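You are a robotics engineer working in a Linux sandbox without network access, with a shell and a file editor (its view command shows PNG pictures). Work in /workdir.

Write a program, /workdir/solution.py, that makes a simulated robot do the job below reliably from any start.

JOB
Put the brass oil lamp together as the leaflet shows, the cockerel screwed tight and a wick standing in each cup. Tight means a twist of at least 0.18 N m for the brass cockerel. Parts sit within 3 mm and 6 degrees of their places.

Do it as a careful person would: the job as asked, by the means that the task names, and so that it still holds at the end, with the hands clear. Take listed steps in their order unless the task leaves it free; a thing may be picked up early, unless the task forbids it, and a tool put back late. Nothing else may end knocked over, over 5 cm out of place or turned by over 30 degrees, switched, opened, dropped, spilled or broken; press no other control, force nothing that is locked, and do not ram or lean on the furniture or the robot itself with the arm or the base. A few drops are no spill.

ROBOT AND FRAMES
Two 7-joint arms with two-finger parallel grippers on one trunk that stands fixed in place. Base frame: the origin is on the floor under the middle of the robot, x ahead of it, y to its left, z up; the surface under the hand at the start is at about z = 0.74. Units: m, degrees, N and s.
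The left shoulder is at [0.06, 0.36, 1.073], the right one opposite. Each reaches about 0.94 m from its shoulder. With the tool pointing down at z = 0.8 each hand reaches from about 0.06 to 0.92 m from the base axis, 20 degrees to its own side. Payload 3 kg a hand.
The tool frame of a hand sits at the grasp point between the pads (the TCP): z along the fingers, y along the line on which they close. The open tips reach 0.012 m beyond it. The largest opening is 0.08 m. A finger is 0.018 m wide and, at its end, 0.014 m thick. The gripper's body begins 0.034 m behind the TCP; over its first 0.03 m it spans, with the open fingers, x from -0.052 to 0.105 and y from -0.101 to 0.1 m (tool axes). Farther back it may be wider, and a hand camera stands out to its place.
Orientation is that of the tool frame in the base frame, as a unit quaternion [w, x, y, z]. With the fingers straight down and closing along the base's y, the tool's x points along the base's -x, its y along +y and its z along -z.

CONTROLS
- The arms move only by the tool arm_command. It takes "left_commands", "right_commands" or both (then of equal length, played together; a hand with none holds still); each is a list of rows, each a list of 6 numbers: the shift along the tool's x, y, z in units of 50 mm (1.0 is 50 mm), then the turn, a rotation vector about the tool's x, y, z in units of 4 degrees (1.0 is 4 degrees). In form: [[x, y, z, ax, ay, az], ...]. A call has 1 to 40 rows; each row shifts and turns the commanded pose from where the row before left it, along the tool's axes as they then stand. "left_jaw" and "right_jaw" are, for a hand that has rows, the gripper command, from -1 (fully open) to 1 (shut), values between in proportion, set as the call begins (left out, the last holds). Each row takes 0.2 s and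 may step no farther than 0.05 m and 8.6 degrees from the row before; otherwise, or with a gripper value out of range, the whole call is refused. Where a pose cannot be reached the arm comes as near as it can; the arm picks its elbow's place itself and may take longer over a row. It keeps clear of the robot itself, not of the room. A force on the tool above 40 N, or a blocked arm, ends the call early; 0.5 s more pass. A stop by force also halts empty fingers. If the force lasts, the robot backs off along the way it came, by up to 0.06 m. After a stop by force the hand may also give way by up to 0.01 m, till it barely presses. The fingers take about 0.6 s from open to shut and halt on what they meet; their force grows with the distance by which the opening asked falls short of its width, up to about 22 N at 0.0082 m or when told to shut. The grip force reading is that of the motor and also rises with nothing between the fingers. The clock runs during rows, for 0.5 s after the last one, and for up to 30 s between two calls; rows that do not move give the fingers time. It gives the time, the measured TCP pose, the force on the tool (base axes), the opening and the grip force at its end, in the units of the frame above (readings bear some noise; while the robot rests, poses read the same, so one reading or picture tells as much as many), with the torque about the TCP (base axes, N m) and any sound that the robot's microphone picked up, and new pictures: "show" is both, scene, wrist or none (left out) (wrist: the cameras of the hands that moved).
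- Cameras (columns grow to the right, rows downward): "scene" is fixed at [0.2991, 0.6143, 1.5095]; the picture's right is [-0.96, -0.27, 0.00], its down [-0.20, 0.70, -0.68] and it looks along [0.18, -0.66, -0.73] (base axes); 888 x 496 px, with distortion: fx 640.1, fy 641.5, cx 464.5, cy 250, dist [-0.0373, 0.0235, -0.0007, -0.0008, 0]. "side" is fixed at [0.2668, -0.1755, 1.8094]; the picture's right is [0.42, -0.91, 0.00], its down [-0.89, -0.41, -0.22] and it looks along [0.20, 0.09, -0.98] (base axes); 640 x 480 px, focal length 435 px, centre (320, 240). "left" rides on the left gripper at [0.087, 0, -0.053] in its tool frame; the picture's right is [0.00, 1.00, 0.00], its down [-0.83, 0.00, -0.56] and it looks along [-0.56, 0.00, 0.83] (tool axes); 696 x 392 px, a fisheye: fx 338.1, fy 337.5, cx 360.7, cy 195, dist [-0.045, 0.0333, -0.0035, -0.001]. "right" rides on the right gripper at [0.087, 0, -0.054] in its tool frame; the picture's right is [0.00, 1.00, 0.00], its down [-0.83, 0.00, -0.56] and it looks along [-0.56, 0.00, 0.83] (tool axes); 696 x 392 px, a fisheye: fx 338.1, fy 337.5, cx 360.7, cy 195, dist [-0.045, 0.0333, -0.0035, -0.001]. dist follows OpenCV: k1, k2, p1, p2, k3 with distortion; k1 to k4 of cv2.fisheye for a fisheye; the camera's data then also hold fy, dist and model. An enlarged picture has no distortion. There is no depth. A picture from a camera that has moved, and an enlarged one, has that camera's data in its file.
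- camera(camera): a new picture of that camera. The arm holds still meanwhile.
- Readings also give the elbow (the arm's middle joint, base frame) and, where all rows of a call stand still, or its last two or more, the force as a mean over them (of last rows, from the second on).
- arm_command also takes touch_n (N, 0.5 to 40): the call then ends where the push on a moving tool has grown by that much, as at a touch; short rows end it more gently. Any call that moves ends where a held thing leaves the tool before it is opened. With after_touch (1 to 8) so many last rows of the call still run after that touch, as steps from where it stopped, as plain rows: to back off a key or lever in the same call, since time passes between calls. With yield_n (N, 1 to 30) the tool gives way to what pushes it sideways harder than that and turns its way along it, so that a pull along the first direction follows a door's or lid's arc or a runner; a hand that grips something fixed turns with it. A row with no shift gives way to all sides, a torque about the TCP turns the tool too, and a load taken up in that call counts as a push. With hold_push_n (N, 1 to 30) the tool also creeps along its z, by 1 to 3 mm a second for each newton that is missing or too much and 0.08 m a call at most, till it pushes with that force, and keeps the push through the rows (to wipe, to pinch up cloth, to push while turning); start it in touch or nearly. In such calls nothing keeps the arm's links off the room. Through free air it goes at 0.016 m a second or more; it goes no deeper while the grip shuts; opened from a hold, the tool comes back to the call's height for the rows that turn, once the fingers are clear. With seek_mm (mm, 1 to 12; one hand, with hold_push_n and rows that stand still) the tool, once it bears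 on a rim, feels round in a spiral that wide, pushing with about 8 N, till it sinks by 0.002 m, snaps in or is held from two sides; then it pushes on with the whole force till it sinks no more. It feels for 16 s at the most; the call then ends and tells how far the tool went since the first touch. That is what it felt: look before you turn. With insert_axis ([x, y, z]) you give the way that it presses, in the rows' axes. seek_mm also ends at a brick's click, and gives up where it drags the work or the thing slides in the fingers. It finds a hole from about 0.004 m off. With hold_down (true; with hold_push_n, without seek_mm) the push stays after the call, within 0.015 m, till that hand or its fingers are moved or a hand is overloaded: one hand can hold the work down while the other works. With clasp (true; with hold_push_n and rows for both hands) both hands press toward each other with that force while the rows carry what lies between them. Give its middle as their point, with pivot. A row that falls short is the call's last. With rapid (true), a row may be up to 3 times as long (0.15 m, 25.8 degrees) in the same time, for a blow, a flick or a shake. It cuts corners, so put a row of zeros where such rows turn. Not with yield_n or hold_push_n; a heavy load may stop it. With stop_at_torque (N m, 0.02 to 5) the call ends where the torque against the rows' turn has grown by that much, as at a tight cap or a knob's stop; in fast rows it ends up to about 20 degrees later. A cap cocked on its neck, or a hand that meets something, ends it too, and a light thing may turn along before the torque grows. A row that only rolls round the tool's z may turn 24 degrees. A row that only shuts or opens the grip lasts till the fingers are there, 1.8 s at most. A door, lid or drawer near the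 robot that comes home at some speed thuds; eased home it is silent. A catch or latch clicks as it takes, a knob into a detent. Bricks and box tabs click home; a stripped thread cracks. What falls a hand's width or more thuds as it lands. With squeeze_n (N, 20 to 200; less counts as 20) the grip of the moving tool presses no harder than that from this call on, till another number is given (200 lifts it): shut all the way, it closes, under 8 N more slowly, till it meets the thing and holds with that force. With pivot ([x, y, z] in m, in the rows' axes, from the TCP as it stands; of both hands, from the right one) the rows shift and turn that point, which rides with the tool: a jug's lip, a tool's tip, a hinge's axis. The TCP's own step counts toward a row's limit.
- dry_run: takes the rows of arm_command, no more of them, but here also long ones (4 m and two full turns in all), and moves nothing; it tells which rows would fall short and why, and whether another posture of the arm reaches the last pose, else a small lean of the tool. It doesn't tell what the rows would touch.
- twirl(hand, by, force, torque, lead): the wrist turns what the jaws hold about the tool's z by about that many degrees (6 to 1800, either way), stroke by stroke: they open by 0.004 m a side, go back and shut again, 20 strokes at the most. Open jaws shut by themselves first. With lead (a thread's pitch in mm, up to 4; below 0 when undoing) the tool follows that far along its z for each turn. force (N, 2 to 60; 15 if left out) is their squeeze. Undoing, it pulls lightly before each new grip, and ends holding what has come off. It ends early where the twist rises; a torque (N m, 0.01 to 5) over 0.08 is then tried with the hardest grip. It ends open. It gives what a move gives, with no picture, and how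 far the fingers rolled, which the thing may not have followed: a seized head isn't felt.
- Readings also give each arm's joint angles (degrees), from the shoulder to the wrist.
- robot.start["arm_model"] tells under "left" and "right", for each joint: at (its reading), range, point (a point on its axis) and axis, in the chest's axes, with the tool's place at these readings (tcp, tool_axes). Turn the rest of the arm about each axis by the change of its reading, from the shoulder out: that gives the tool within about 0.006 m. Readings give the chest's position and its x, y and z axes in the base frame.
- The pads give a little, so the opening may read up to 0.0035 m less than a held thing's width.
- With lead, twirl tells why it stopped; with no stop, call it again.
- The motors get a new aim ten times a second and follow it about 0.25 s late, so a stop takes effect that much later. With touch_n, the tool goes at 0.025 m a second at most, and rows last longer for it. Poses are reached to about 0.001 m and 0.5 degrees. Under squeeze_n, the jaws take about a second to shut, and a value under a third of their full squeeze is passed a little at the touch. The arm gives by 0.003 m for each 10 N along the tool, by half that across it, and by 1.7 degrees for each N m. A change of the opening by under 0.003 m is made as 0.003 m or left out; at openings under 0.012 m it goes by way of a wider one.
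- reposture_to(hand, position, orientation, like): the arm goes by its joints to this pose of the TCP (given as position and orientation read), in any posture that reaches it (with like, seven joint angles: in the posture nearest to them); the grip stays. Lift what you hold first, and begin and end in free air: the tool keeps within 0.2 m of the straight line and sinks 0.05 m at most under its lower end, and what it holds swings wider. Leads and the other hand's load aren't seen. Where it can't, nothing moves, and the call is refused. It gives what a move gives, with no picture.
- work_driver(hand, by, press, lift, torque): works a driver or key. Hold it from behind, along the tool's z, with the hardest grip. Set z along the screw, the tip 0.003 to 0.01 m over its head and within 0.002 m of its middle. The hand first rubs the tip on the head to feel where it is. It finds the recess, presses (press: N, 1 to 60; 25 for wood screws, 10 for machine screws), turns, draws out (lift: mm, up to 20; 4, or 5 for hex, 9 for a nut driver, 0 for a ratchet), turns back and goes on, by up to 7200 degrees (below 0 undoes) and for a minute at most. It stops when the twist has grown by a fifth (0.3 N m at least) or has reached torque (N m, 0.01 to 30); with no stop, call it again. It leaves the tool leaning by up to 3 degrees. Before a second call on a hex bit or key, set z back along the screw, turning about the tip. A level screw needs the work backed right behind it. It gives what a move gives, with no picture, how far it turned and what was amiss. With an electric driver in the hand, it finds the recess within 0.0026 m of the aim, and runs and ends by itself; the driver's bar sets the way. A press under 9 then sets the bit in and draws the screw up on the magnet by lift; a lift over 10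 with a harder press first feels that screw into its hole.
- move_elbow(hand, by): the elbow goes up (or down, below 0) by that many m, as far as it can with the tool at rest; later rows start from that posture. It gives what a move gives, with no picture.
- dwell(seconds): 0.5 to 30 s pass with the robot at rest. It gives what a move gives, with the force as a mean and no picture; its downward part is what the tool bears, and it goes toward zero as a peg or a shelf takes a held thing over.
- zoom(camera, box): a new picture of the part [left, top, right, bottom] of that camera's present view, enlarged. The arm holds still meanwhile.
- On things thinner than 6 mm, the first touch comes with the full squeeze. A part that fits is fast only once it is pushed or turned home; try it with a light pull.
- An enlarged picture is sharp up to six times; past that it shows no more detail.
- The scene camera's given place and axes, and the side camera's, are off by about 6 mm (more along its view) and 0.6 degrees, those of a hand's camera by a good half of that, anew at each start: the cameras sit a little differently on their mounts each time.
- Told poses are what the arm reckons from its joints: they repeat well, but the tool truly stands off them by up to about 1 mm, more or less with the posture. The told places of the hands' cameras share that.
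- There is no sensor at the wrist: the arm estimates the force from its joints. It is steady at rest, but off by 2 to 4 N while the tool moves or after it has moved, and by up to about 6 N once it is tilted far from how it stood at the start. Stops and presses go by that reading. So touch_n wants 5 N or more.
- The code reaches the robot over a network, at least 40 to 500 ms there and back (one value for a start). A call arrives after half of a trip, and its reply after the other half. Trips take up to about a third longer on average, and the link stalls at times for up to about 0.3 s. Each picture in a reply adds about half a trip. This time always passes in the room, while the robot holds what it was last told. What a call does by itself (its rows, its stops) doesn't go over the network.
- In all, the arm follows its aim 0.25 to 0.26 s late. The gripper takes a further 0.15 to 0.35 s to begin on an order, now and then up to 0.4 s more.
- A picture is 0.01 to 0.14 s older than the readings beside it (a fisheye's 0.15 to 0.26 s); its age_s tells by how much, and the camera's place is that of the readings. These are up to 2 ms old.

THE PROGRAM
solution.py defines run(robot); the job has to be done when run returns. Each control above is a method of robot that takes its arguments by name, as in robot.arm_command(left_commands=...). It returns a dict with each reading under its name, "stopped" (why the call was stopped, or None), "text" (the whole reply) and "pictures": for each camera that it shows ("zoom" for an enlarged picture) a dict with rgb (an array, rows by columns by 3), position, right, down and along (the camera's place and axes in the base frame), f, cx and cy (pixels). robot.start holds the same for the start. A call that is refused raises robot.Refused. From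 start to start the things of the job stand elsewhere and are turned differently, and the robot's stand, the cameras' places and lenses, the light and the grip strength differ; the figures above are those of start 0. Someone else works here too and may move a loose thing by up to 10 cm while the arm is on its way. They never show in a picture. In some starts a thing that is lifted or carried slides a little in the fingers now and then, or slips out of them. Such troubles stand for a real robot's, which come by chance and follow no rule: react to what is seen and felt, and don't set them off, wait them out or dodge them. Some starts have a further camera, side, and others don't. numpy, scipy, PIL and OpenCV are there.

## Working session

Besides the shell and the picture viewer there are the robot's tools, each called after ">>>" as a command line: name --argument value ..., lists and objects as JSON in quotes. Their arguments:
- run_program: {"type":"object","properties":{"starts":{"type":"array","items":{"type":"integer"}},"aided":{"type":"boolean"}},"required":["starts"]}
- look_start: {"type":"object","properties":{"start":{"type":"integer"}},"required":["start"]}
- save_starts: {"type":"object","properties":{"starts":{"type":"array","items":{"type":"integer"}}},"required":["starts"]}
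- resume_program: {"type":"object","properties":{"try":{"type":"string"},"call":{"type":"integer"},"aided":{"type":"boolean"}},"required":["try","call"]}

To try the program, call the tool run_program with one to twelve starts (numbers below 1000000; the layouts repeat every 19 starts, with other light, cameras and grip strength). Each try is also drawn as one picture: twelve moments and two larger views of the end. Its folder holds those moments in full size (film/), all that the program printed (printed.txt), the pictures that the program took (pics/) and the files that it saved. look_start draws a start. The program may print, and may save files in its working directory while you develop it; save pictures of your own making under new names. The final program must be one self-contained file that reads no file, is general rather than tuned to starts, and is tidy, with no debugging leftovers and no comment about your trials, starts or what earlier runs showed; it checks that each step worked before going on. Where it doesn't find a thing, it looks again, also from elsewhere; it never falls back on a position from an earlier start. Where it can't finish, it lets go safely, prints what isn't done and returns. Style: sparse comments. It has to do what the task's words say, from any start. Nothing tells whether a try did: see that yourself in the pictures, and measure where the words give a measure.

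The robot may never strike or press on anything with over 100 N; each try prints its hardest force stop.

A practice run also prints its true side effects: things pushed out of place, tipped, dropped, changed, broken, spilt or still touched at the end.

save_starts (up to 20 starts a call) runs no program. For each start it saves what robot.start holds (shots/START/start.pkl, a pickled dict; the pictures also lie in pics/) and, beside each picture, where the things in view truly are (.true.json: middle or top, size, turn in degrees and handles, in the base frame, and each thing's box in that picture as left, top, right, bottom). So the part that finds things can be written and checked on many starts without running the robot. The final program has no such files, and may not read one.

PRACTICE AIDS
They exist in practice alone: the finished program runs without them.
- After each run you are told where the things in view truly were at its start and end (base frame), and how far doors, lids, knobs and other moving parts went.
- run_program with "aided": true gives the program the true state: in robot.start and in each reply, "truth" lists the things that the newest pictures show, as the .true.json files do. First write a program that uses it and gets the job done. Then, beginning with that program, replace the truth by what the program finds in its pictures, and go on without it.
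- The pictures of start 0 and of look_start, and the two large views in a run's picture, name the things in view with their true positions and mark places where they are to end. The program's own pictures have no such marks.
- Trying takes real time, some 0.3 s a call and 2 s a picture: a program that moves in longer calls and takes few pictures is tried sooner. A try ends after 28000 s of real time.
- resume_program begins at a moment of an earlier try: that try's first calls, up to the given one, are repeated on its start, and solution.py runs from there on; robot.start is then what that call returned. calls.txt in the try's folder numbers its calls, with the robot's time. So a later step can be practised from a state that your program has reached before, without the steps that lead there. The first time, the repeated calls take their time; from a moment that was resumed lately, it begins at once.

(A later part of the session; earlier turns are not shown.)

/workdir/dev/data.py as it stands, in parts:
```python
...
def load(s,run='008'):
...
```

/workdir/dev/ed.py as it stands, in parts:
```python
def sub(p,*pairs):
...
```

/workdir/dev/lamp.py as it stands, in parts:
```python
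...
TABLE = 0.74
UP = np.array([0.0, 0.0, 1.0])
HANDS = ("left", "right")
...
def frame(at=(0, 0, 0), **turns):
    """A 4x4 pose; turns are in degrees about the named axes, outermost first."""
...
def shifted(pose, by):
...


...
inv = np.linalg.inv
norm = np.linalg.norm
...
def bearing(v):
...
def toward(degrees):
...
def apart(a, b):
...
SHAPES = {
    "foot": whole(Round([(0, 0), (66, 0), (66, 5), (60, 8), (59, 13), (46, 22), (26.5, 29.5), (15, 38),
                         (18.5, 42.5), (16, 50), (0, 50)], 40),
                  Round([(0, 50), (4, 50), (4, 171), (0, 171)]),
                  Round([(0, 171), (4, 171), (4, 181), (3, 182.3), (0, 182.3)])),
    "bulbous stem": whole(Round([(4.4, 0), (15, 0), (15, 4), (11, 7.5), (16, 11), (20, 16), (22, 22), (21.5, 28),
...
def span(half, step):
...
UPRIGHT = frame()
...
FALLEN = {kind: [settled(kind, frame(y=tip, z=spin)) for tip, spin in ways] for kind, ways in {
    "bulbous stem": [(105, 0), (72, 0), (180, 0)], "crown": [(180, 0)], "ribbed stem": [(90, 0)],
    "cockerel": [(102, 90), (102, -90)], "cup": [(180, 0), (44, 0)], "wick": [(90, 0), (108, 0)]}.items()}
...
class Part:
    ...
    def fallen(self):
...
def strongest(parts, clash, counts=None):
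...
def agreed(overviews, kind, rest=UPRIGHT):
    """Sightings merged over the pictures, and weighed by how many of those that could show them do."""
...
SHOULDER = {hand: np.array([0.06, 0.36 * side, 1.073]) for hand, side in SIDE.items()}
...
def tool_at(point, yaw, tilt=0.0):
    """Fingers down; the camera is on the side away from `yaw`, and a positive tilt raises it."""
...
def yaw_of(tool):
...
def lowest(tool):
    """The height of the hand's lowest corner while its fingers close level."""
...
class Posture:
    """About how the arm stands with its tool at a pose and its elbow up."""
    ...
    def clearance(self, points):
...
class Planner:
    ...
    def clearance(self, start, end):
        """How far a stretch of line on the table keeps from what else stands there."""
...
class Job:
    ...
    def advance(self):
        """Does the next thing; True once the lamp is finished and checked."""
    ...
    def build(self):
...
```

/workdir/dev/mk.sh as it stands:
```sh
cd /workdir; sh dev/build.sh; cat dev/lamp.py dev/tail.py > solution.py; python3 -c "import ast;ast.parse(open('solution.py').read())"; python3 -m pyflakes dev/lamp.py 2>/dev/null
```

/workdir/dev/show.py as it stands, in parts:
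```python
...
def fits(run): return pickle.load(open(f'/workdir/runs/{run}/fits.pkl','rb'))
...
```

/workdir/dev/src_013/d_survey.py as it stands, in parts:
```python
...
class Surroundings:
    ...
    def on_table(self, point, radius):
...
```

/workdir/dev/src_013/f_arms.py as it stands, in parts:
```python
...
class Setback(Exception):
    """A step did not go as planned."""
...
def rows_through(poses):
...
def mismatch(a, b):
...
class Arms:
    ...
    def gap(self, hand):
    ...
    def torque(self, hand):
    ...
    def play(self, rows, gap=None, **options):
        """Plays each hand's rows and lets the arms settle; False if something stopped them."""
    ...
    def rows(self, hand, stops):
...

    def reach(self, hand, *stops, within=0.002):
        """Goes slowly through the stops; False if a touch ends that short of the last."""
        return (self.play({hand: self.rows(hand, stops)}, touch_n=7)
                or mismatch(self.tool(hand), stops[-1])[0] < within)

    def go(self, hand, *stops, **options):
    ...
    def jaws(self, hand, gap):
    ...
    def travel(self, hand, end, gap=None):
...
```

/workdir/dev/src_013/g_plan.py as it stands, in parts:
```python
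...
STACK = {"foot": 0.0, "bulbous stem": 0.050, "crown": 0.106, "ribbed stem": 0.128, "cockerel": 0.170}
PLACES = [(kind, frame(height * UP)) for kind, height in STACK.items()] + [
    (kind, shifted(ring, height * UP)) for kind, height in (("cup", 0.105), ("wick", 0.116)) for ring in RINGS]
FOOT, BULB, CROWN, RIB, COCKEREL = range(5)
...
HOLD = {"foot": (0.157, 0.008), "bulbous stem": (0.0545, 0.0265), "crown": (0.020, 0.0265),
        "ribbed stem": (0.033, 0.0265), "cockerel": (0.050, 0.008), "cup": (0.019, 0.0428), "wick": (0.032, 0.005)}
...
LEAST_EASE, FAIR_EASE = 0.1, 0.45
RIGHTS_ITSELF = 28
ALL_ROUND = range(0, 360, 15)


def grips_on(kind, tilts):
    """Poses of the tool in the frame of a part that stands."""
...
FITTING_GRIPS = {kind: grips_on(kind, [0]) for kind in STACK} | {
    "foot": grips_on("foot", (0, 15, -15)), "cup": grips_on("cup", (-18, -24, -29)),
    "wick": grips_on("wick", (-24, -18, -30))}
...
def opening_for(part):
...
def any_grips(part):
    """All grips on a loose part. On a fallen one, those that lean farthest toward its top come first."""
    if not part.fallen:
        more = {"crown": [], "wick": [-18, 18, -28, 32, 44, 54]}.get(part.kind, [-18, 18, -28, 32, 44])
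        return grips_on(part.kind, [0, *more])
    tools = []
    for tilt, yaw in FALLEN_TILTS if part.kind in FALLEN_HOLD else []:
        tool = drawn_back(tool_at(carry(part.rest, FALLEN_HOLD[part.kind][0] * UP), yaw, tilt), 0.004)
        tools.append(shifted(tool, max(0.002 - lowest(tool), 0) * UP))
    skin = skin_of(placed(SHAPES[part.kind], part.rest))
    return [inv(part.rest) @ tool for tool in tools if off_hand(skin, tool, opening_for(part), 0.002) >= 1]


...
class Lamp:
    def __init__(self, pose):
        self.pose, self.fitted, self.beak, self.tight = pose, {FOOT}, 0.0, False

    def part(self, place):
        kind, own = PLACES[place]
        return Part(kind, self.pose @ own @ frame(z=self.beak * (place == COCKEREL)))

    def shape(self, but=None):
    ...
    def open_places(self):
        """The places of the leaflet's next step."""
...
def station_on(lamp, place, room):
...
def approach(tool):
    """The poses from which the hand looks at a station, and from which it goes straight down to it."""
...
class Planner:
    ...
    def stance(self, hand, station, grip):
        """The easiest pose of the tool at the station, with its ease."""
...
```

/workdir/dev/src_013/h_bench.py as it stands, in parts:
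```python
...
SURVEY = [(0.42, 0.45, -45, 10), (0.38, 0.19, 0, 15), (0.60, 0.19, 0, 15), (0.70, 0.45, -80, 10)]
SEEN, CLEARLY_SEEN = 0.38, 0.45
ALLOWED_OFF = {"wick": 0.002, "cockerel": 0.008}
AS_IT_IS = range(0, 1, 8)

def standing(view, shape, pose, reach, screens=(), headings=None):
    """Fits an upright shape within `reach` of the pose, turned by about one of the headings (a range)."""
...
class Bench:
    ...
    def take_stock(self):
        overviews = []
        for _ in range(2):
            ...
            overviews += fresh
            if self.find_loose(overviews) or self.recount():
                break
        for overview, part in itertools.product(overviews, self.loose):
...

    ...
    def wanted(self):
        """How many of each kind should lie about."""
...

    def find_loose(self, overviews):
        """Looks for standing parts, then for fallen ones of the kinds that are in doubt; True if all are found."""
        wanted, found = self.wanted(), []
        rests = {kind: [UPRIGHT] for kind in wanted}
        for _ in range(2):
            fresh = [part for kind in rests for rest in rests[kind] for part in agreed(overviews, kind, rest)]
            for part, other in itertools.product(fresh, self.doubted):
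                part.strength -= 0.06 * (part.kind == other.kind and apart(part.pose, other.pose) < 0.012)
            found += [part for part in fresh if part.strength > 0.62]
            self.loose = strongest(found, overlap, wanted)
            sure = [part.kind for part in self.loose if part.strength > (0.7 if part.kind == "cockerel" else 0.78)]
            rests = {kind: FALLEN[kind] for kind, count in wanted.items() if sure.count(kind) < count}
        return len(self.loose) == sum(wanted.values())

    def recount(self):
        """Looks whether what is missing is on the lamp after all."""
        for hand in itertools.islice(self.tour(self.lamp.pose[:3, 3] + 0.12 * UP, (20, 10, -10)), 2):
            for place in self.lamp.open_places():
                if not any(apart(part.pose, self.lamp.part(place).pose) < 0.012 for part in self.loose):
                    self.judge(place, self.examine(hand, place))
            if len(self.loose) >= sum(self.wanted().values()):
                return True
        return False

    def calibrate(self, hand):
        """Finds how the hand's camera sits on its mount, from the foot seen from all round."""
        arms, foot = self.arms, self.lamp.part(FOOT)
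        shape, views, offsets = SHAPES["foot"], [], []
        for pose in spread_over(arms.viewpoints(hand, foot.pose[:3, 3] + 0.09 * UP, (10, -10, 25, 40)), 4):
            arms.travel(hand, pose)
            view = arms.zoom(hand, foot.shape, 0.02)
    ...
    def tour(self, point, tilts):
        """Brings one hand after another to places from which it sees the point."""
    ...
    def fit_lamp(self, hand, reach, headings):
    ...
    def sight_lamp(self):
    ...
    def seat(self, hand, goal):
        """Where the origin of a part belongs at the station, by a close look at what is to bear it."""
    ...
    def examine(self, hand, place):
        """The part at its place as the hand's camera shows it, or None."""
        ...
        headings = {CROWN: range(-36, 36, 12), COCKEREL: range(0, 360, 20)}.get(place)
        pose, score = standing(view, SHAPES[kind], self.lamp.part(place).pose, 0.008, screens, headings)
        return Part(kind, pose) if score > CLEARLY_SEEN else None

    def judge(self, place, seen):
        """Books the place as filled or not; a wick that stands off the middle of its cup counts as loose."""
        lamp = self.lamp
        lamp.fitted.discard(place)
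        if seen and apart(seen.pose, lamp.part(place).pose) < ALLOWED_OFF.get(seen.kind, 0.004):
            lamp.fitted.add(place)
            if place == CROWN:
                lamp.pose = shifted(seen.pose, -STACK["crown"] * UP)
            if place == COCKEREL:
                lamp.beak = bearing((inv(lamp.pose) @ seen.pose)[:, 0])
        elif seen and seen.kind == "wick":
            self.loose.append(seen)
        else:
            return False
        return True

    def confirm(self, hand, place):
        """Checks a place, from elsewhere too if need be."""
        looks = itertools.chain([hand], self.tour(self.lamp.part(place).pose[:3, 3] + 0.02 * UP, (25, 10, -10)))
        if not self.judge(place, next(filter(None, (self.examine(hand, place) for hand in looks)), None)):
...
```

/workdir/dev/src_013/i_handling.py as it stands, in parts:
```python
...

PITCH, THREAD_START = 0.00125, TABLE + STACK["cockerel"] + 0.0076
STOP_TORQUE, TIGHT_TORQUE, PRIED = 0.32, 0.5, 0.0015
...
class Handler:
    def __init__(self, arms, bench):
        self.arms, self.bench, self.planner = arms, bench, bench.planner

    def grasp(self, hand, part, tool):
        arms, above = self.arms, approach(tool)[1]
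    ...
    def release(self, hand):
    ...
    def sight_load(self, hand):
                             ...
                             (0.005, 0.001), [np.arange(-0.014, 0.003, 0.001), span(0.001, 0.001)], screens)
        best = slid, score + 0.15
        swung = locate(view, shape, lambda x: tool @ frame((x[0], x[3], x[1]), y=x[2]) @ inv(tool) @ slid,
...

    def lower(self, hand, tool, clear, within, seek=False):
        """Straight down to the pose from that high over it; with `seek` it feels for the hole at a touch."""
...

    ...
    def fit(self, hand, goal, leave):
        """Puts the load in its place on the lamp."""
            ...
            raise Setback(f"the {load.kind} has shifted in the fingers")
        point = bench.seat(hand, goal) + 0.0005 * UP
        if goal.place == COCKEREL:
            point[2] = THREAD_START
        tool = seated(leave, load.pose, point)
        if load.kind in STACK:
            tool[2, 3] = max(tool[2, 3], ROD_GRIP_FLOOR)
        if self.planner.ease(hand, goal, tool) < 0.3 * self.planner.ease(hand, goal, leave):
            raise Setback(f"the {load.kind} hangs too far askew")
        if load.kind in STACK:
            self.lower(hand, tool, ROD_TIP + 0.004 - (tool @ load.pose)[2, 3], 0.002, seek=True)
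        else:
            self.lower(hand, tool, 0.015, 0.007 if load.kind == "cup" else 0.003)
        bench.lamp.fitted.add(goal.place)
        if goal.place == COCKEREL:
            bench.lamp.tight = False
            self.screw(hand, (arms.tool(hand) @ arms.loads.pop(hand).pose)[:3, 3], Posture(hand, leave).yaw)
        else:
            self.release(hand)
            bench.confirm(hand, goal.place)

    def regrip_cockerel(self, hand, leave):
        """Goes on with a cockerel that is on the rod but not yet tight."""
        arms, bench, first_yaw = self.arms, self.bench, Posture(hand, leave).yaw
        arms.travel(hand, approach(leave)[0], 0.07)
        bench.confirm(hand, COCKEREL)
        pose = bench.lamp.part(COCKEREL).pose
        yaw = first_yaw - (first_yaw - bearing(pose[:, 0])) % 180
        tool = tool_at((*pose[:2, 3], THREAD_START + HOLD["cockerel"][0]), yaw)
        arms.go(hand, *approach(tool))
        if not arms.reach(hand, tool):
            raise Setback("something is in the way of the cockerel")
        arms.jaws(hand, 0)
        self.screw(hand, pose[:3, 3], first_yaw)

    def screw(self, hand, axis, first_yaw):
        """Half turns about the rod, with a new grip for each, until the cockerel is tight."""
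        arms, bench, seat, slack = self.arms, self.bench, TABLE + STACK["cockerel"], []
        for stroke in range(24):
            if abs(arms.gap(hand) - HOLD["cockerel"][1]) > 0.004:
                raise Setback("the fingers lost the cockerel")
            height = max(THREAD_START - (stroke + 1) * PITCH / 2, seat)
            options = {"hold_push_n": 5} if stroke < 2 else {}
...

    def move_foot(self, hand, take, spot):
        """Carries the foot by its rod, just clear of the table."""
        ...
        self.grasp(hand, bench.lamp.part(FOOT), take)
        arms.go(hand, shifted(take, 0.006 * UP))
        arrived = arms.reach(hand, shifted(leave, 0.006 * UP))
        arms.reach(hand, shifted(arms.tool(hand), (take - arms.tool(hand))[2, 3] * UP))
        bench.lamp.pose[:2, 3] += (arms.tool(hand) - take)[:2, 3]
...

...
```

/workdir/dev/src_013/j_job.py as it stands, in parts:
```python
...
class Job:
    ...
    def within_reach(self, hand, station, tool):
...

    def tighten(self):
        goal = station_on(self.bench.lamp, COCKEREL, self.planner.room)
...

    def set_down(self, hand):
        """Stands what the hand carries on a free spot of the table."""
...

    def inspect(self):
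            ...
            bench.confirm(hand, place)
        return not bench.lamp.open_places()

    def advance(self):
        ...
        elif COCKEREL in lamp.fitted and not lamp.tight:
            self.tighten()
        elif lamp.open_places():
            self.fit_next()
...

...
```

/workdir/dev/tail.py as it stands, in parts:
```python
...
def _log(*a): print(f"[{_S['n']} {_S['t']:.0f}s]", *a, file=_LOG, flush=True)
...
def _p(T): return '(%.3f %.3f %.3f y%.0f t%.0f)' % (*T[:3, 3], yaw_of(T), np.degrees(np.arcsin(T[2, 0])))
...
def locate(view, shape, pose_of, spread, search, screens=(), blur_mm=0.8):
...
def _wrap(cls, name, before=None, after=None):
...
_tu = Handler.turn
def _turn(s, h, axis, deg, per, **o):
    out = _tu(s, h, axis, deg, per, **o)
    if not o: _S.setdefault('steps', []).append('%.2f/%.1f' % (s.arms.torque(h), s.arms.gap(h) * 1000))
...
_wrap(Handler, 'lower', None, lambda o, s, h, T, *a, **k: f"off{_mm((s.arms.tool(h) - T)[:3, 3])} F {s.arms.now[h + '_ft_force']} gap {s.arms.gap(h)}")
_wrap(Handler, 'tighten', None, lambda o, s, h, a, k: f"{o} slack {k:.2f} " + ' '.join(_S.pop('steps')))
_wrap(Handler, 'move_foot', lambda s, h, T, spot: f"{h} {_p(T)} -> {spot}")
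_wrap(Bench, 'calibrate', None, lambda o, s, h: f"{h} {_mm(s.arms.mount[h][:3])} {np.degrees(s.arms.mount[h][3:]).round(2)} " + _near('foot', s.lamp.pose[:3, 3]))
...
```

```bash
cd /workdir; cat > /tmp/e1.py <<'E'
import sys; sys.path.insert(0,'dev')
from ed import sub
sub('src/f_arms.py',
 ('''    def reach(self, hand, *stops, within=0.002):
        """Goes slowly through the stops; False if a touch ends that short of the last."""
        return (self.play({hand: self.rows(hand, stops)}, touch_n=7)''',
  '''    def reach(self, hand, *stops, within=0.002, touch=7):
        """Goes slowly through the stops; False if a touch ends that short of the last."""
        return (self.play({hand: self.rows(hand, stops)}, touch_n=touch)'''))
sub('src/g_plan.py',
 ('''    if not part.fallen:
        more = {"crown": [], "wick": [-18, 18, -28, 32, 44, 54]}.get(part.kind, [-18, 18, -28, 32, 44])
        return grips_on(part.kind, [0, *more])
''','''    if not part.fallen and part.kind == "crown":
        return [shifted(tool, max(OVER_ARMS - lowest(tool), 0) * UP) for tool in grips_on("crown", (0, -14, -24, 30))]
    if not part.fallen:
        return grips_on(part.kind, [0, -18, 18, -28, 32, 44] + [54] * (part.kind == "wick"))
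'''),
 ('''RIGHTS_ITSELF = 28
''','''RIGHTS_ITSELF = 28
OVER_ARMS = 0.008
'''),
 ('''        self.pose, self.fitted, self.beak, self.tight = pose, {FOOT}, 0.0, False

    def part(self, place):
        kind, own = PLACES[place]
        return Part(kind, self.pose @ own @ frame(z=self.beak * (place == COCKEREL)))
''','''        self.pose, self.fitted, self.off_centre = pose, {FOOT}, set()
        self.beak, self.thread_left, self.tight = 0.0, 0.0, False

    def part(self, place):
        kind, own = PLACES[place]
        if place == COCKEREL:
            own = own @ frame(max(self.thread_left, 0) * UP, z=self.beak)
        return Part(kind, self.pose @ own)
'''))
sub('src/h_bench.py',
 ('''SEEN, CLEARLY_SEEN = 0.38, 0.45
ALLOWED_OFF = {"wick": 0.002, "cockerel": 0.008}
''','''SEEN, CLEARLY_SEEN, PLAINLY_SEEN = 0.38, 0.45, 0.6
ALLOWED_OFF = {"wick": 0.002, "cockerel": 0.008}
'''),
 ('''            if self.find_loose(overviews) or self.recount():
''','''            if self.find_loose(overviews):
'''),
 (('    def find_loose(self, overviews):','    def calibrate(self, hand):'),
  '''    def find_loose(self, overviews):
        """True if all parts are found. What does not plainly stand may be on the lamp after all, or have fallen."""
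        found = []

        def seek(kinds, rests):
            fresh = [part for kind in kinds for rest in rests(kind) for part in agreed(overviews, kind, rest)]
            for part, other in itertools.product(fresh, self.doubted):
                part.strength -= 0.06 * (part.kind == other.kind and apart(part.pose, other.pose) < 0.012)
            found.extend(part for part in fresh if part.strength > 0.62)
            self.loose = strongest(found, overlap, self.wanted())

        seek(self.wanted(), lambda kind: [UPRIGHT])
        self.recount()
        seek(self.in_doubt(), FALLEN.get)
        return len(self.loose) == sum(self.wanted().values())

    def in_doubt(self):
        sure = [part.kind for part in self.loose if part.strength > (0.7 if part.kind == "cockerel" else 0.78)]
        return [kind for kind, count in self.wanted().items() if sure.count(kind) < count]

    def recount(self):
        """Looks at the open places from two sides while parts for them are missing."""
        lamp, looks = self.lamp, self.tour(self.lamp.pose[:3, 3] + 0.12 * UP, (20, 10, -10))
        for _ in range(2):
            places = [place for place in lamp.open_places() if PLACES[place][0] in self.in_doubt()]
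            if places and (hand := next(looks, None)):
                for place in places:
                    self.judge(place, self.examine(hand, place))

'''),
 ('''        pose, score = standing(view, SHAPES[kind], self.lamp.part(place).pose, 0.008, screens, headings)
        return Part(kind, pose) if score > CLEARLY_SEEN else None
''','''        reach = 0.012 if kind == "wick" else 0.008
        pose, score = standing(view, SHAPES[kind], self.lamp.part(place).pose, reach, screens, headings)
        return Part(kind, pose) if score > (SEEN if kind in STACK else PLAINLY_SEEN) else None
'''),
 (('    def judge(self, place, seen):','    def confirm(self, hand, place):'),
  '''    def judge(self, place, seen):
        """Books the place as filled or not. A wick off the middle of its cup fills it, but is to be set right."""
        lamp = self.lamp
        lamp.fitted.discard(place)
        lamp.off_centre.discard(place)
        if seen is None:
            return False
        if apart(seen.pose, lamp.part(place).pose) > ALLOWED_OFF.get(seen.kind, 0.004):
            if seen.kind != "wick":
                return False
            lamp.off_centre.add(place)
        lamp.fitted.add(place)
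        if place == CROWN:
            lamp.pose = shifted(seen.pose, -STACK["crown"] * UP)
        if place == COCKEREL:
            lamp.beak = bearing((inv(lamp.pose) @ seen.pose)[:, 0])
        return True

'''))
sub('src/i_handling.py',
 ('PITCH, THREAD_START = 0.00125, TABLE + STACK["cockerel"] + 0.0076','PITCH, THREAD = 0.00125, 0.0076'),
 (('        best = slid, score + 0.15','    def lower('),
  '''        fits = [locate(view, shape, lambda x: tool @ frame((x[0], x[3], x[1]), y=x[2]) @ inv(tool) @ slid,
                       (0.005, 0.005, 8, 0.001), [span(0.007, 0.001)] * 2 + [span(18, 3)], screens)]
        if max(score, fits[0][1]) < 0.55:
            fits.append(locate(view, shape, lambda x: tool @ frame(x[:2:-1], z=x[0], y=x[1], x=x[2]) @ load.pose,
                               [8] * 3 + [0.005] * 3, [span(15, 3)] * 3 + [np.arange(0, 0.012, 0.003)], screens, 1.5))
        other, other_score = max(fits, key=lambda fit: fit[1])
        if max(score, other_score) < SEEN:
            return False
        # A small shift along the line of sight is within the camera's error.
        moved = other_score > score + 0.15 and (score < 0.3 or (np.array(mismatch(slid, other)) > (0.0035, 3.5)).any())
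        load.pose = inv(tool) @ (other if moved else slid)
        return True

'''),
 ('''        point = bench.seat(hand, goal) + 0.0005 * UP
        if goal.place == COCKEREL:
            point[2] = THREAD_START
''','''        point = bench.seat(hand, goal) + (THREAD if goal.place == COCKEREL else 0.0005) * UP
'''),
 (('        if goal.place == COCKEREL:\n            bench.lamp.tight = False','    def move_foot('),
  '''        if goal.place == COCKEREL:
            bench.lamp.tight, bench.lamp.thread_left = False, THREAD
            del arms.loads[hand]
            self.screw(hand, Posture(hand, leave).yaw, 1)
        self.release(hand)
        bench.confirm(hand, goal.place)

    def centre_wick(self, hand, place, leave):
        """Lifts a wick that stands off the middle of its cup, and sets it right."""
        arms, bench = self.arms, self.bench
        planned = bench.lamp.part(place).pose
        arms.travel(hand, approach(leave)[0], opening_for(bench.lamp.part(place)))
        bench.judge(place, None)
        wick = bench.examine(hand, place)
        if wick is None:
            raise Setback("the wick is not as it was seen")
        take, leave = (shifted(leave, (part.pose - planned)[:3, 3]) for part in (wick, bench.lamp.part(place)))
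        self.grasp(hand, wick, take)
        arms.go(hand, shifted(take, 0.003 * UP))
        arms.reach(hand, shifted(leave, 0.003 * UP), shifted(leave, 0.0005 * UP))
        self.release(hand)
        bench.confirm(hand, place)

    def screw_on(self, hand, place, leave):
        """Takes the cockerel on the rod anew, after a fresh look, for some more turns."""
        arms, bench, first_yaw = self.arms, self.bench, Posture(hand, leave).yaw
        arms.travel(hand, approach(leave)[0], 0.07)
        if not (bench.judge(place, bench.examine(hand, place)) and bench.fit_lamp(hand, 0.005, AS_IT_IS)):
            raise Setback("the cockerel is not as it was seen")
        yaw = first_yaw + 4 - (first_yaw + 4 - bearing(bench.lamp.part(place).pose[:, 0])) % 180
        arms.go(hand, *approach(self.on_cockerel(yaw)))
        if not arms.reach(hand, self.on_cockerel(yaw)):
            raise Setback("something is in the way of the cockerel")
        arms.jaws(hand, 0)
        self.screw(hand, first_yaw, 6)
        self.release(hand)
        bench.confirm(hand, place)
        if bench.lamp.tight:
            bench.sight_lamp()

    def on_cockerel(self, yaw):
        return tool_at(self.bench.lamp.part(COCKEREL).pose[:3, 3] + HOLD["cockerel"][0] * UP, yaw)

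    def screw(self, hand, first_yaw, strokes):
        """Up to that many half turns about the rod, with a new grip for each."""
        arms, lamp = self.arms, self.bench.lamp
        for stroke in range(strokes):
            if stroke:
                regrip = self.on_cockerel(yaw_of(arms.tool(hand)) + 180)
                arms.jaws(hand, 0.07)
                arms.play({hand: [[0, 0, 0, 0, 0, -5]] * 9})
                arms.go(hand, regrip)
                arms.jaws(hand, 0)
            if abs(arms.gap(hand) - HOLD["cockerel"][1]) > 0.004:
                raise Setback("the fingers lost the cockerel")
            options = {"hold_push_n": 5} if stroke == 0 or lamp.thread_left > THREAD - PITCH else {}
            while (left := Posture(hand, arms.tool(hand)).yaw - first_yaw + 180) > 8:
                pace = 8 if lamp.thread_left > PITCH * 0.75 else 4
                if self.turn(hand, left, pace, stop_at_torque=STOP_TORQUE, **options):
                    self.slack.append(arms.torque(hand))
                elif self.tighten(hand):
                    lamp.tight, lamp.thread_left = True, 0.0
                    return
        if lamp.thread_left < -1.5 * THREAD:
            lamp.thread_left = THREAD
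            raise Setback("the cockerel does not come tight")

    def turn(self, hand, degrees, pace, **options):
        arms, lamp = self.arms, self.bench.lamp
        start, axis = arms.tool(hand), lamp.pose[:3, 3]
        poses = [frame(axis - turn / 360 * PITCH * UP, z=-turn) @ shifted(start, -axis)
                 for turn in np.linspace(0, degrees, int(np.ceil(degrees / pace)) + 1)]
        through = arms.play({hand: rows_through(poses)}, **options)
        lamp.thread_left -= (Posture(hand, start).yaw - Posture(hand, arms.tool(hand)).yaw) / 360 * PITCH
        return through

    def tighten(self, hand):
        """Turns on in small steps; True once the twist is well over the slack one, or pries the jaws apart."""
        arms, slack = self.arms, np.median(self.slack or [0.15])
        for _ in range(10):
            self.turn(hand, 2.5, 1.25)
            if arms.torque(hand) - slack > TIGHT_TORQUE or arms.gap(hand) > HOLD["cockerel"][1] + PRIED:
                return True
        return False

'''),
 ('''        self.arms, self.bench, self.planner = arms, bench, bench.planner
''','''        self.arms, self.bench, self.planner = arms, bench, bench.planner
        self.slack = []  # torque readings while the cockerel still turns freely
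'''),
 ('''        arms.go(hand, shifted(take, 0.006 * UP))
        arrived = arms.reach(hand, shifted(leave, 0.006 * UP))
''','''        arms.go(hand, shifted(take, 0.012 * UP))
        arrived = arms.reach(hand, shifted(leave, 0.008 * UP), within=0.005, touch=15)
'''))
sub('src/j_job.py',
 (('    def tighten(self):','    def set_down('),
  '''    def work_on(self, place, action):
        """Brings the hand that suits best to bear on a part that is on the lamp."""
        goal = station_on(self.bench.lamp, place, self.planner.room)
        grips = FITTING_GRIPS[goal.part.kind]
        ease, tool, hand = max(((*self.planner.stance(hand, goal, grip), hand) for grip in grips for hand in HANDS),
                               key=lambda stance: stance[0])
        if not ease:
            self.planner.barred.clear()
            raise Setback(f"no hand can get at the {goal.part.kind}")
        if self.within_reach(hand, goal, tool):
            self.tried = hand, tool
            action(hand, place, tool)
            self.tried = None

'''),
 ('''            self.tighten()
''','''            self.work_on(COCKEREL, self.handler.screw_on)
        elif lamp.off_centre:
            self.work_on(min(lamp.off_centre), self.handler.centre_wick)
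'''),
 ('''        return not bench.lamp.open_places()
''','''        return not bench.lamp.off_centre
'''))
sub('dev/tail.py',
 ('''def _turn(s, h, axis, deg, per, **o):
    out = _tu(s, h, axis, deg, per, **o)''','''def _turn(s, h, deg, per, **o):
    out = _tu(s, h, deg, per, **o)'''),
 ('''lambda o, s, h, a, k: f"{o} slack {k:.2f} " +''','''lambda o, s, h: f"{o} slack {np.median(s.slack or [9]):.2f} left {s.bench.lamp.thread_left * 1000:.2f} " +'''),
 ('''_wrap(Handler, 'move_foot',''','''_ja = Arms.jaws
def _jaws(s, h, gap):
    before, g = s.torque(h), s.gap(h); _ja(s, h, gap)
    if gap and 0.007 < g < 0.016: _log('   opened', h, 'Mz %.2f -> %.2f' % (before, s.torque(h)), 'F', s.now[h + '_ft_force'])
Arms.jaws = _jaws
_wrap(Handler, 'centre_wick', lambda s, h, p, T: f"{h} {p} {_p(T)}")
_wrap(Handler, 'screw_on', lambda s, h, p, T: f"{h} {p} {_p(T)}")
_wrap(Handler, 'move_foot','''))
E
cat dev/ed.py; python3 /tmp/e1.py && sh dev/build.sh && python3 -c "
import sys;sys.path.insert(0,'dev');import lamp" ; cat dev/mock.py
```

```text
def sub(p,*pairs):
    p='/workdir/'+p; s=open(p).read()
    for a,b in pairs:
        if isinstance(a,tuple):
            i=s.index(a[0]); j=s.index(a[1],i) if a[1] else len(s); s=s[:i]+b+s[j:]
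        else:
            assert a in s,(p,a); s=s.replace(a,b)
    open(p,'w').write(s)
"""mock.py layouts... [-v] [-fall kind] [-move] : the planner alone"""
import sys,pickle,time,glob
sys.path.insert(0,'/workdir/dev')
from lamp import *
class R: start={}; Refused=KeyError
def play(s,v=False,tweak=None):
    job=Job(R); b=job.bench; b.lamp.pose,b.loose,job.planner.room=pickle.load(open(f'/workdir/dev/worlds/{s}.pkl','rb'))
    out=[];H=job.handler; cur={}
    job.arms.reaches=lambda *a:True; b.take_stock=lambda:None; H.withdraw=lambda:None; job.inspect=lambda:True
    def take(w): b.loose.remove(w.source.part); cur['w']=w; return True
    def least(w): return min(job.planner.ease(w.hand,w.source,w.take),job.planner.ease(w.hand,w.goal,w.leave))
    def stand(h,leave):
        w=cur['w'];p=w.source.part;T=leave@inv(w.take)@p.pose@p.rest;l=lean(T)
        if l<26: q=Part(p.kind,frame((*T[:2,3],TABLE),z=bearing(T[:,0])))
        else: q=Part(p.kind,frame(w.goal.part.pose[:3,3],z=bearing(T[:,2])),p.rest if abs(l-lean(p.rest))<5 else (UPRIGHT if p.kind=='cup' else FALLEN[p.kind][0]))
        b.loose.append(q); out.append(f"[{p.kind[:3]}{h[0]}{least(w):.1f}{' %.0f>%.0f'%(lean(p.rest),l) if p.fallen else ''}]")
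    def fit(h,goal,leave):
        w=cur['w']; b.lamp.fitted.add(goal.place); b.lamp.tight=True; out.append(f"{w.source.part.kind[:2]}{h[0]}{least(w):.1f}"[:7].replace('0.','.').replace('1.0',''))
        if tweak: tweak(job)
    def move_foot(h,take,spot): out.append(f"<foot {b.lamp.pose[:2,3].round(2)}>{spot[:2].round(2)}>"); b.lamp.pose[:3,3]=spot
    H.take,H.stand,H.fit,H.move_foot=take,stand,fit,move_foot
    if tweak: tweak(job)
    t=time.time(); done=False
    try: done=any(job.advance() for _ in range(80))
    except Setback as e: out.append(f'SETBACK {e} '+' '.join(f'{p.kind[:3]}{p.pose[:2,3].round(2)}' for p in b.loose[:4]))
    return done,f"{s} {'ok' if done else 'FAIL'} {time.time()-t:.0f}s @{b.lamp.pose[:2,3].round(2)} "+' '.join(out)
if __name__=='__main__':
    L=[int(a) for a in sys.argv[1:] if a.isdigit()] or sorted(int(f.split('/')[-1][:-4]) for f in glob.glob('/workdir/dev/worlds/*.pkl'))
    from multiprocessing import Pool
    with Pool(2) as P:
        for d,line in P.imap(play,L): print(line,flush=True)
```

```bash
cd /workdir; cat > /tmp/e2.py <<'E'
import sys; sys.path.insert(0,'dev')
from ed import sub
sub('src/i_handling.py',
 ('''        point = bench.seat(hand, goal) + (THREAD if goal.place == COCKEREL else 0.0005) * UP
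''','''        point = bench.seat(hand, goal) + 0.0005 * UP
        if goal.place == COCKEREL:
            point[2] = TABLE + STACK["cockerel"] + THREAD
'''),
 (('            options = {"hold_push_n": 5} if stroke == 0','        if lamp.thread_left < -1.5'),
  '''            options = {"hold_push_n": 5} if stroke == 0 or lamp.thread_left > THREAD - PITCH else {}
            for _ in range(6):
                left = Posture(hand, arms.tool(hand)).yaw - first_yaw + 180
                if left < 8:
                    break
                pace = 8 if lamp.thread_left > PITCH * 0.75 else 4
                if self.turn(hand, left, pace, stop_at_torque=STOP_TORQUE, **options):
                    self.slack.append(arms.torque(hand))
                elif self.tighten(hand):
                    lamp.tight, lamp.thread_left = True, 0.0
                    return
'''),
 ('''            self.turn(hand, 2.5, 1.25)
''','''            if not self.turn(hand, 2.5, 1.25):
                raise Setback(arms.now["stopped"])
'''))
E
python3 /tmp/e2.py; sed -n '/^def agreed/,$p' src/d_survey.py; sh dev/build.sh; python3 dev/worlds.py 013_start{6,8,10,11,12,16,17,18} | tail -3; ls dev/worlds
```

```text
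def agreed(overviews, kind, rest=UPRIGHT):
    """Sightings merged over the pictures, and weighed by how many of those that could show them do."""
    seen = [overview.sightings(Part(kind, frame(), rest)) for overview in overviews]
    found = []
    for part in itertools.chain(*seen):
        alike = [next((p for p in sightings if apart(p.pose, part.pose) < 0.016), None) for sightings in seen]
        missed = sum(p is None and o.sees(part.pose[:3, 3] + 0.015 * UP) for p, o in zip(alike, overviews))
        alike = [p for p in alike if p]
        scores = np.array([p.strength for p in alike])
        pose = alike[np.argmax(scores)].pose.copy()
        pose[:3, 3] = np.average([p.pose[:3, 3] for p in alike], 0, (scores - 0.35) ** 3)
        found.append(Part(kind, pose, rest, np.sort([0.4, 0.4, *scores])[-3:].mean() - 0.015 * missed))
    return found


def overlap(a, b):
    return apart(a.pose, b.pose) < 0.8 * (RADIUS[a.kind] + RADIUS[b.kind])


class Surroundings:
    """The table top, and what else stands there: whatever no picture shows to be empty space over bare table."""
    CELL, CORNER, SIZE = 0.005, np.array([0.1, -0.75, TABLE]), (210, 300)
    LEVELS = np.r_[0:0.15:0.01, 0.15:0.28:0.02]

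    def __init__(self, overviews, parts):
        ground = np.insert(np.moveaxis(np.indices(self.SIZE), 0, 2), 2, 0, axis=2) * self.CELL + self.CORNER
        cells = ground + self.LEVELS[:, None, None, None] * UP
        bare, other = [], []
        for overview in overviews:
            pixels, table = overview.view.pixels(cells), overview.bare_table()
            bare.append(sample(table, pixels) > 0)
            other.append(sample(1 - (table | cv2.dilate(overview.brass, disc(3)) | overview.blind), pixels) > 0)
        empty = np.any(bare, 0)
        own = np.any([norm(ground - p.pose[:3, 3], axis=2) < p.radius + 0.012 for p in parts], 0)
        self.table = own | (np.sum(bare, 0)[0] >= np.maximum(np.sum(other, 0)[0], 1))
        front = np.percentile(self.table.argmax(0)[self.table.any(0)], 60)
        beyond = (np.arange(self.SIZE[0]) > front + 4)[:, None]
        solid = ~own & np.any(other, 0)[0] & np.logical_and.accumulate(~empty)
        hiding = 0
        for overview, seen in zip(overviews, other):
            eye = overview.view.pose[:3, 3]
            behind = eye + (cells - eye) * ((TABLE - eye[2]) / np.minimum(cells[..., 2:] - eye[2], -0.01))
            hiding = hiding + (seen & (sample(np.uint8(self.table), self.cell_of(behind)[..., 1::-1]) > 0))
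        raised = (hiding >= 2) & (np.sum(other, 0) >= 3) & ~empty & (self.LEVELS < 0.15)[:, None, None]
        solid, raised = (ndimage.binary_opening(v & beyond, np.ones((1, 3, 3))) for v in (solid, raised))
        solid |= ndimage.binary_dilation(raised, disc(2)[None]) & ~own
        self.heights = ndimage.grey_closing((solid * (self.LEVELS + 0.005)[:, None, None]).max(0), 5)
        # The tall things are leaflets, whose sheets lean back from their front edges.
        tall = self.heights > 0.19
        depth = ndimage.maximum_filter1d(np.cumsum(tall, 0), 15, axis=1) * self.CELL
        self.heights = np.where(tall, np.minimum(self.heights, 0.015 + depth / np.tan(np.radians(19))), self.heights)
        filled = self.heights[::2, ::2, None] > np.arange(0, 0.28, 2 * self.CELL)
        skin = filled & ~ndimage.binary_erosion(filled, np.ones((3, 3, 3)), border_value=1)
        self.points = np.argwhere(skin) * 2 * self.CELL + self.CORNER + self.CELL * UP

    def cell_of(self, points):
        return (points - self.CORNER) / self.CELL

    def on_table(self, point, radius):
        row, col = np.round(self.cell_of(point)[:2]).astype(int)
        half = int(radius / self.CELL) + 1
        patch = window(np.uint8(self.table), (col - half, row - half), (2 * half + 1,) * 2)
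        return patch[disc(half) > 0].mean() > 0.97


16 True [0.5  0.01] 14 0.74
17 True [ 0.58 -0.08] 14 0.77
18 True [0.64 0.06] 14 0.75
0.pkl
1.pkl
10.pkl
11.pkl
12.pkl
13.pkl
14.pkl
15.pkl
16.pkl
17.pkl
18.pkl
2.pkl
3.pkl
4.pkl
5.pkl
6.pkl
7.pkl
8.pkl
9.pkl
```

```bash
cd /workdir; grep -n "def strongest" -A12 src/d_survey.py; cat > dev/moves.py <<'E'
import re,glob,numpy as np
for f in sorted(glob.glob('runs/01[1-9]_start*/log.txt')):
    L=open(f).read().split('\n');last=None;k=0
    for i,l in enumerate(L):
        m=re.search(r'take (\D+) (left|right) ease \S+ \((\S+) (\S+)',l)
        if m: last=m;k+=1
        if re.search('SETBACK the .*(has moved|not where)',l) and last:
            t=next((re.search(r'TRUTH new (\D+) \[(\S+), (\S+),',x) for x in L[i:i-4:-1] if 'TRUTH new' in x),None)
            if t: a=np.array([float(last[3]),float(last[4])]);b=np.array([float(t[2]),float(t[3])]);print(f[5:-8],'take#',k,last[1],t[1][-5:],a,b,'%.0fmm'%(np.linalg.norm(a-b)*1000),l.split('SETBACK')[1][-12:])
            else: print(f[5:-8],l)
E
python3 dev/moves.py
```

```text
142:def strongest(parts, clash, counts=None):
143-    kept = []
144-    for part in sorted(parts, key=lambda p: -p.strength):
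145-        enough = counts and sum(other.kind == part.kind for other in kept) >= counts[part.kind]
146-        if not enough and not any(clash(part, other) for other in kept):
147-            kept.append(part)
148-    return kept
149-
150-
151-def agreed(overviews, kind, rest=UPRIGHT):
152-    """Sightings merged over the pictures, and weighed by how many of those that could show them do."""
153-    seen = [overview.sightings(Part(kind, frame(), rest)) for overview in overviews]
154-    found = []
011_start1 take# 4 ribbed stem  stem [0.431 0.111] [0.391 0.197] 95mm em has moved
013_start11 take# 4 crown crown [0.606 0.327] [0.579 0.272] 61mm wn has moved
013_start12 take# 14 wick  wick [ 0.674 -0.336] [ 0.708 -0.286] 60mm ck has moved
013_start17 take# 1 bulbous stem  stem [0.478 0.054] [0.5   0.123] 72mm em has moved
013_start18 take# 5 cup l cup [ 0.464 -0.017] [0.428 0.063] 88mm up has moved
013_start6 take# 10 cup l cup [ 0.417 -0.253] [ 0.325 -0.213] 100mm up has moved
013_start7 take# 2 cup l cup [ 0.804 -0.034] [0.836 0.052] 92mm up has moved
013_start8 take# 14 wick  wick [0.45 0.  ] [ 0.422 -0.044] 52mm ck has moved
013_start9 take# 2 crown crown [0.765 0.313] [0.843 0.327] 79mm wn has moved
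```

```bash
cd /workdir; python3 - <<'E'
import sys; sys.path.insert(0,'dev')
from ed import sub
sub('src/d_survey.py',('''        enough = counts and sum(other.kind == part.kind for other in kept) >= counts[part.kind]
''','''        enough = counts is not None and sum(other.kind == part.kind for other in kept) >= counts.get(part.kind, 0)
'''))
sub('dev/mock.py',
('''    def take(w): b.loose.remove(w.source.part); cur['w']=w; return True
''','''    def take(w):
        cur['n']=cur.get('n',0)+1
        if mover and mover(job,w.source.part,cur['n'],out): raise Moved()
        b.loose.remove(w.source.part); cur['w']=w; return True
'''),
('def play(s,v=False,tweak=None):','class Moved(Exception): pass\ndef play(s,v=False,tweak=None,mover=None):'),
('''    try: done=any(job.advance() for _ in range(80))
    except Setback as e: out.append(f'SETBACK {e} '+' '.join(f'{p.kind[:3]}{p.pose[:2,3].round(2)}' for p in b.loose[:4]))
''','''    for k in range(3):
        try: done=job.build(); break
        except Moved: pass
        except Setback as e: out.append(f'SETBACK {e} '+' '.join(f'{p.kind[:3]}{p.pose[:2,3].round(2)}' for p in b.loose[:4])); break
'''))
E
cat > dev/mockmove.py <<'E'
"""mockmove.py seed0 seed1 [-v]: someone moves the part about to be taken, toward the most awkward of a few spots"""
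import sys
sys.path.insert(0,'/workdir/dev')
from mock import *
def one(seed):
    rng=np.random.default_rng(seed);s=seed%19;k=int(rng.integers(1,16)) if rng.random()<.6 else int(rng.integers(1,5));mode=rng.integers(3)
    def mover(job,p,n,out):
        if n!=k: return False
        b=job.bench;C=[]
        for _ in range(200):
            q=p.pose[:3,3]+rng.uniform(.05,.1)*toward(rng.uniform(0,360))
            room=min([norm(q-o.pose[:3,3])-o.radius for o in b.loose if o is not p]+[norm(q-b.lamp.pose[:3,3])-.066,job.planner.clearance(q,q)])-p.radius
            if room>.012 and job.planner.room.on_table(q,p.radius+.005) and min(norm((q-S)[:2]) for S in SHOULDER.values())<.86: C.append((q,room))
            if len(C)==4: break
        if not C: return False
        q=min(C,key=[lambda c:c[1],lambda c:-c[0][0],lambda c:norm(c[0]-b.lamp.pose[:3,3])][mode])[0]
        p.pose[:3,3]=q;out.append(f'*{p.kind[:3]}{q[:2].round(2)}*');return True
    d,line=play(s,mover=mover);return d,f'{seed}: '+line
if __name__=='__main__':
    from multiprocessing import Pool
    n=0
    with Pool(2) as P:
        for d,line in P.imap(one,range(int(sys.argv[1]),int(sys.argv[2]))):
            n+=d
            if not d or '-v' in sys.argv: print(line,flush=True)
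    print(n,'ok')
E
sh dev/mk.sh; export OMP_NUM_THREADS=1; (timeout 560 python3 dev/mockmove.py 0 38 2>&1 | cut -c1-330)
```

```text
22: 3 FAIL 13s @[ 0.43 -0.03] bul crl ril col cul.9 cur.9 cur.9 cul.9 cur.9 *wic[ 0.52 -0.05]* wir wir.6 wir.6 wil.6 SETBACK no hand can bring the wick to its place wic[ 0.52 -0.05]
37 ok
```

```bash
cd /workdir; export OMP_NUM_THREADS=1; nohup nice -n 19 python3 dev/mockmove.py 38 200 > dev/mm.txt 2>&1 &
```

```text
(no output)
```

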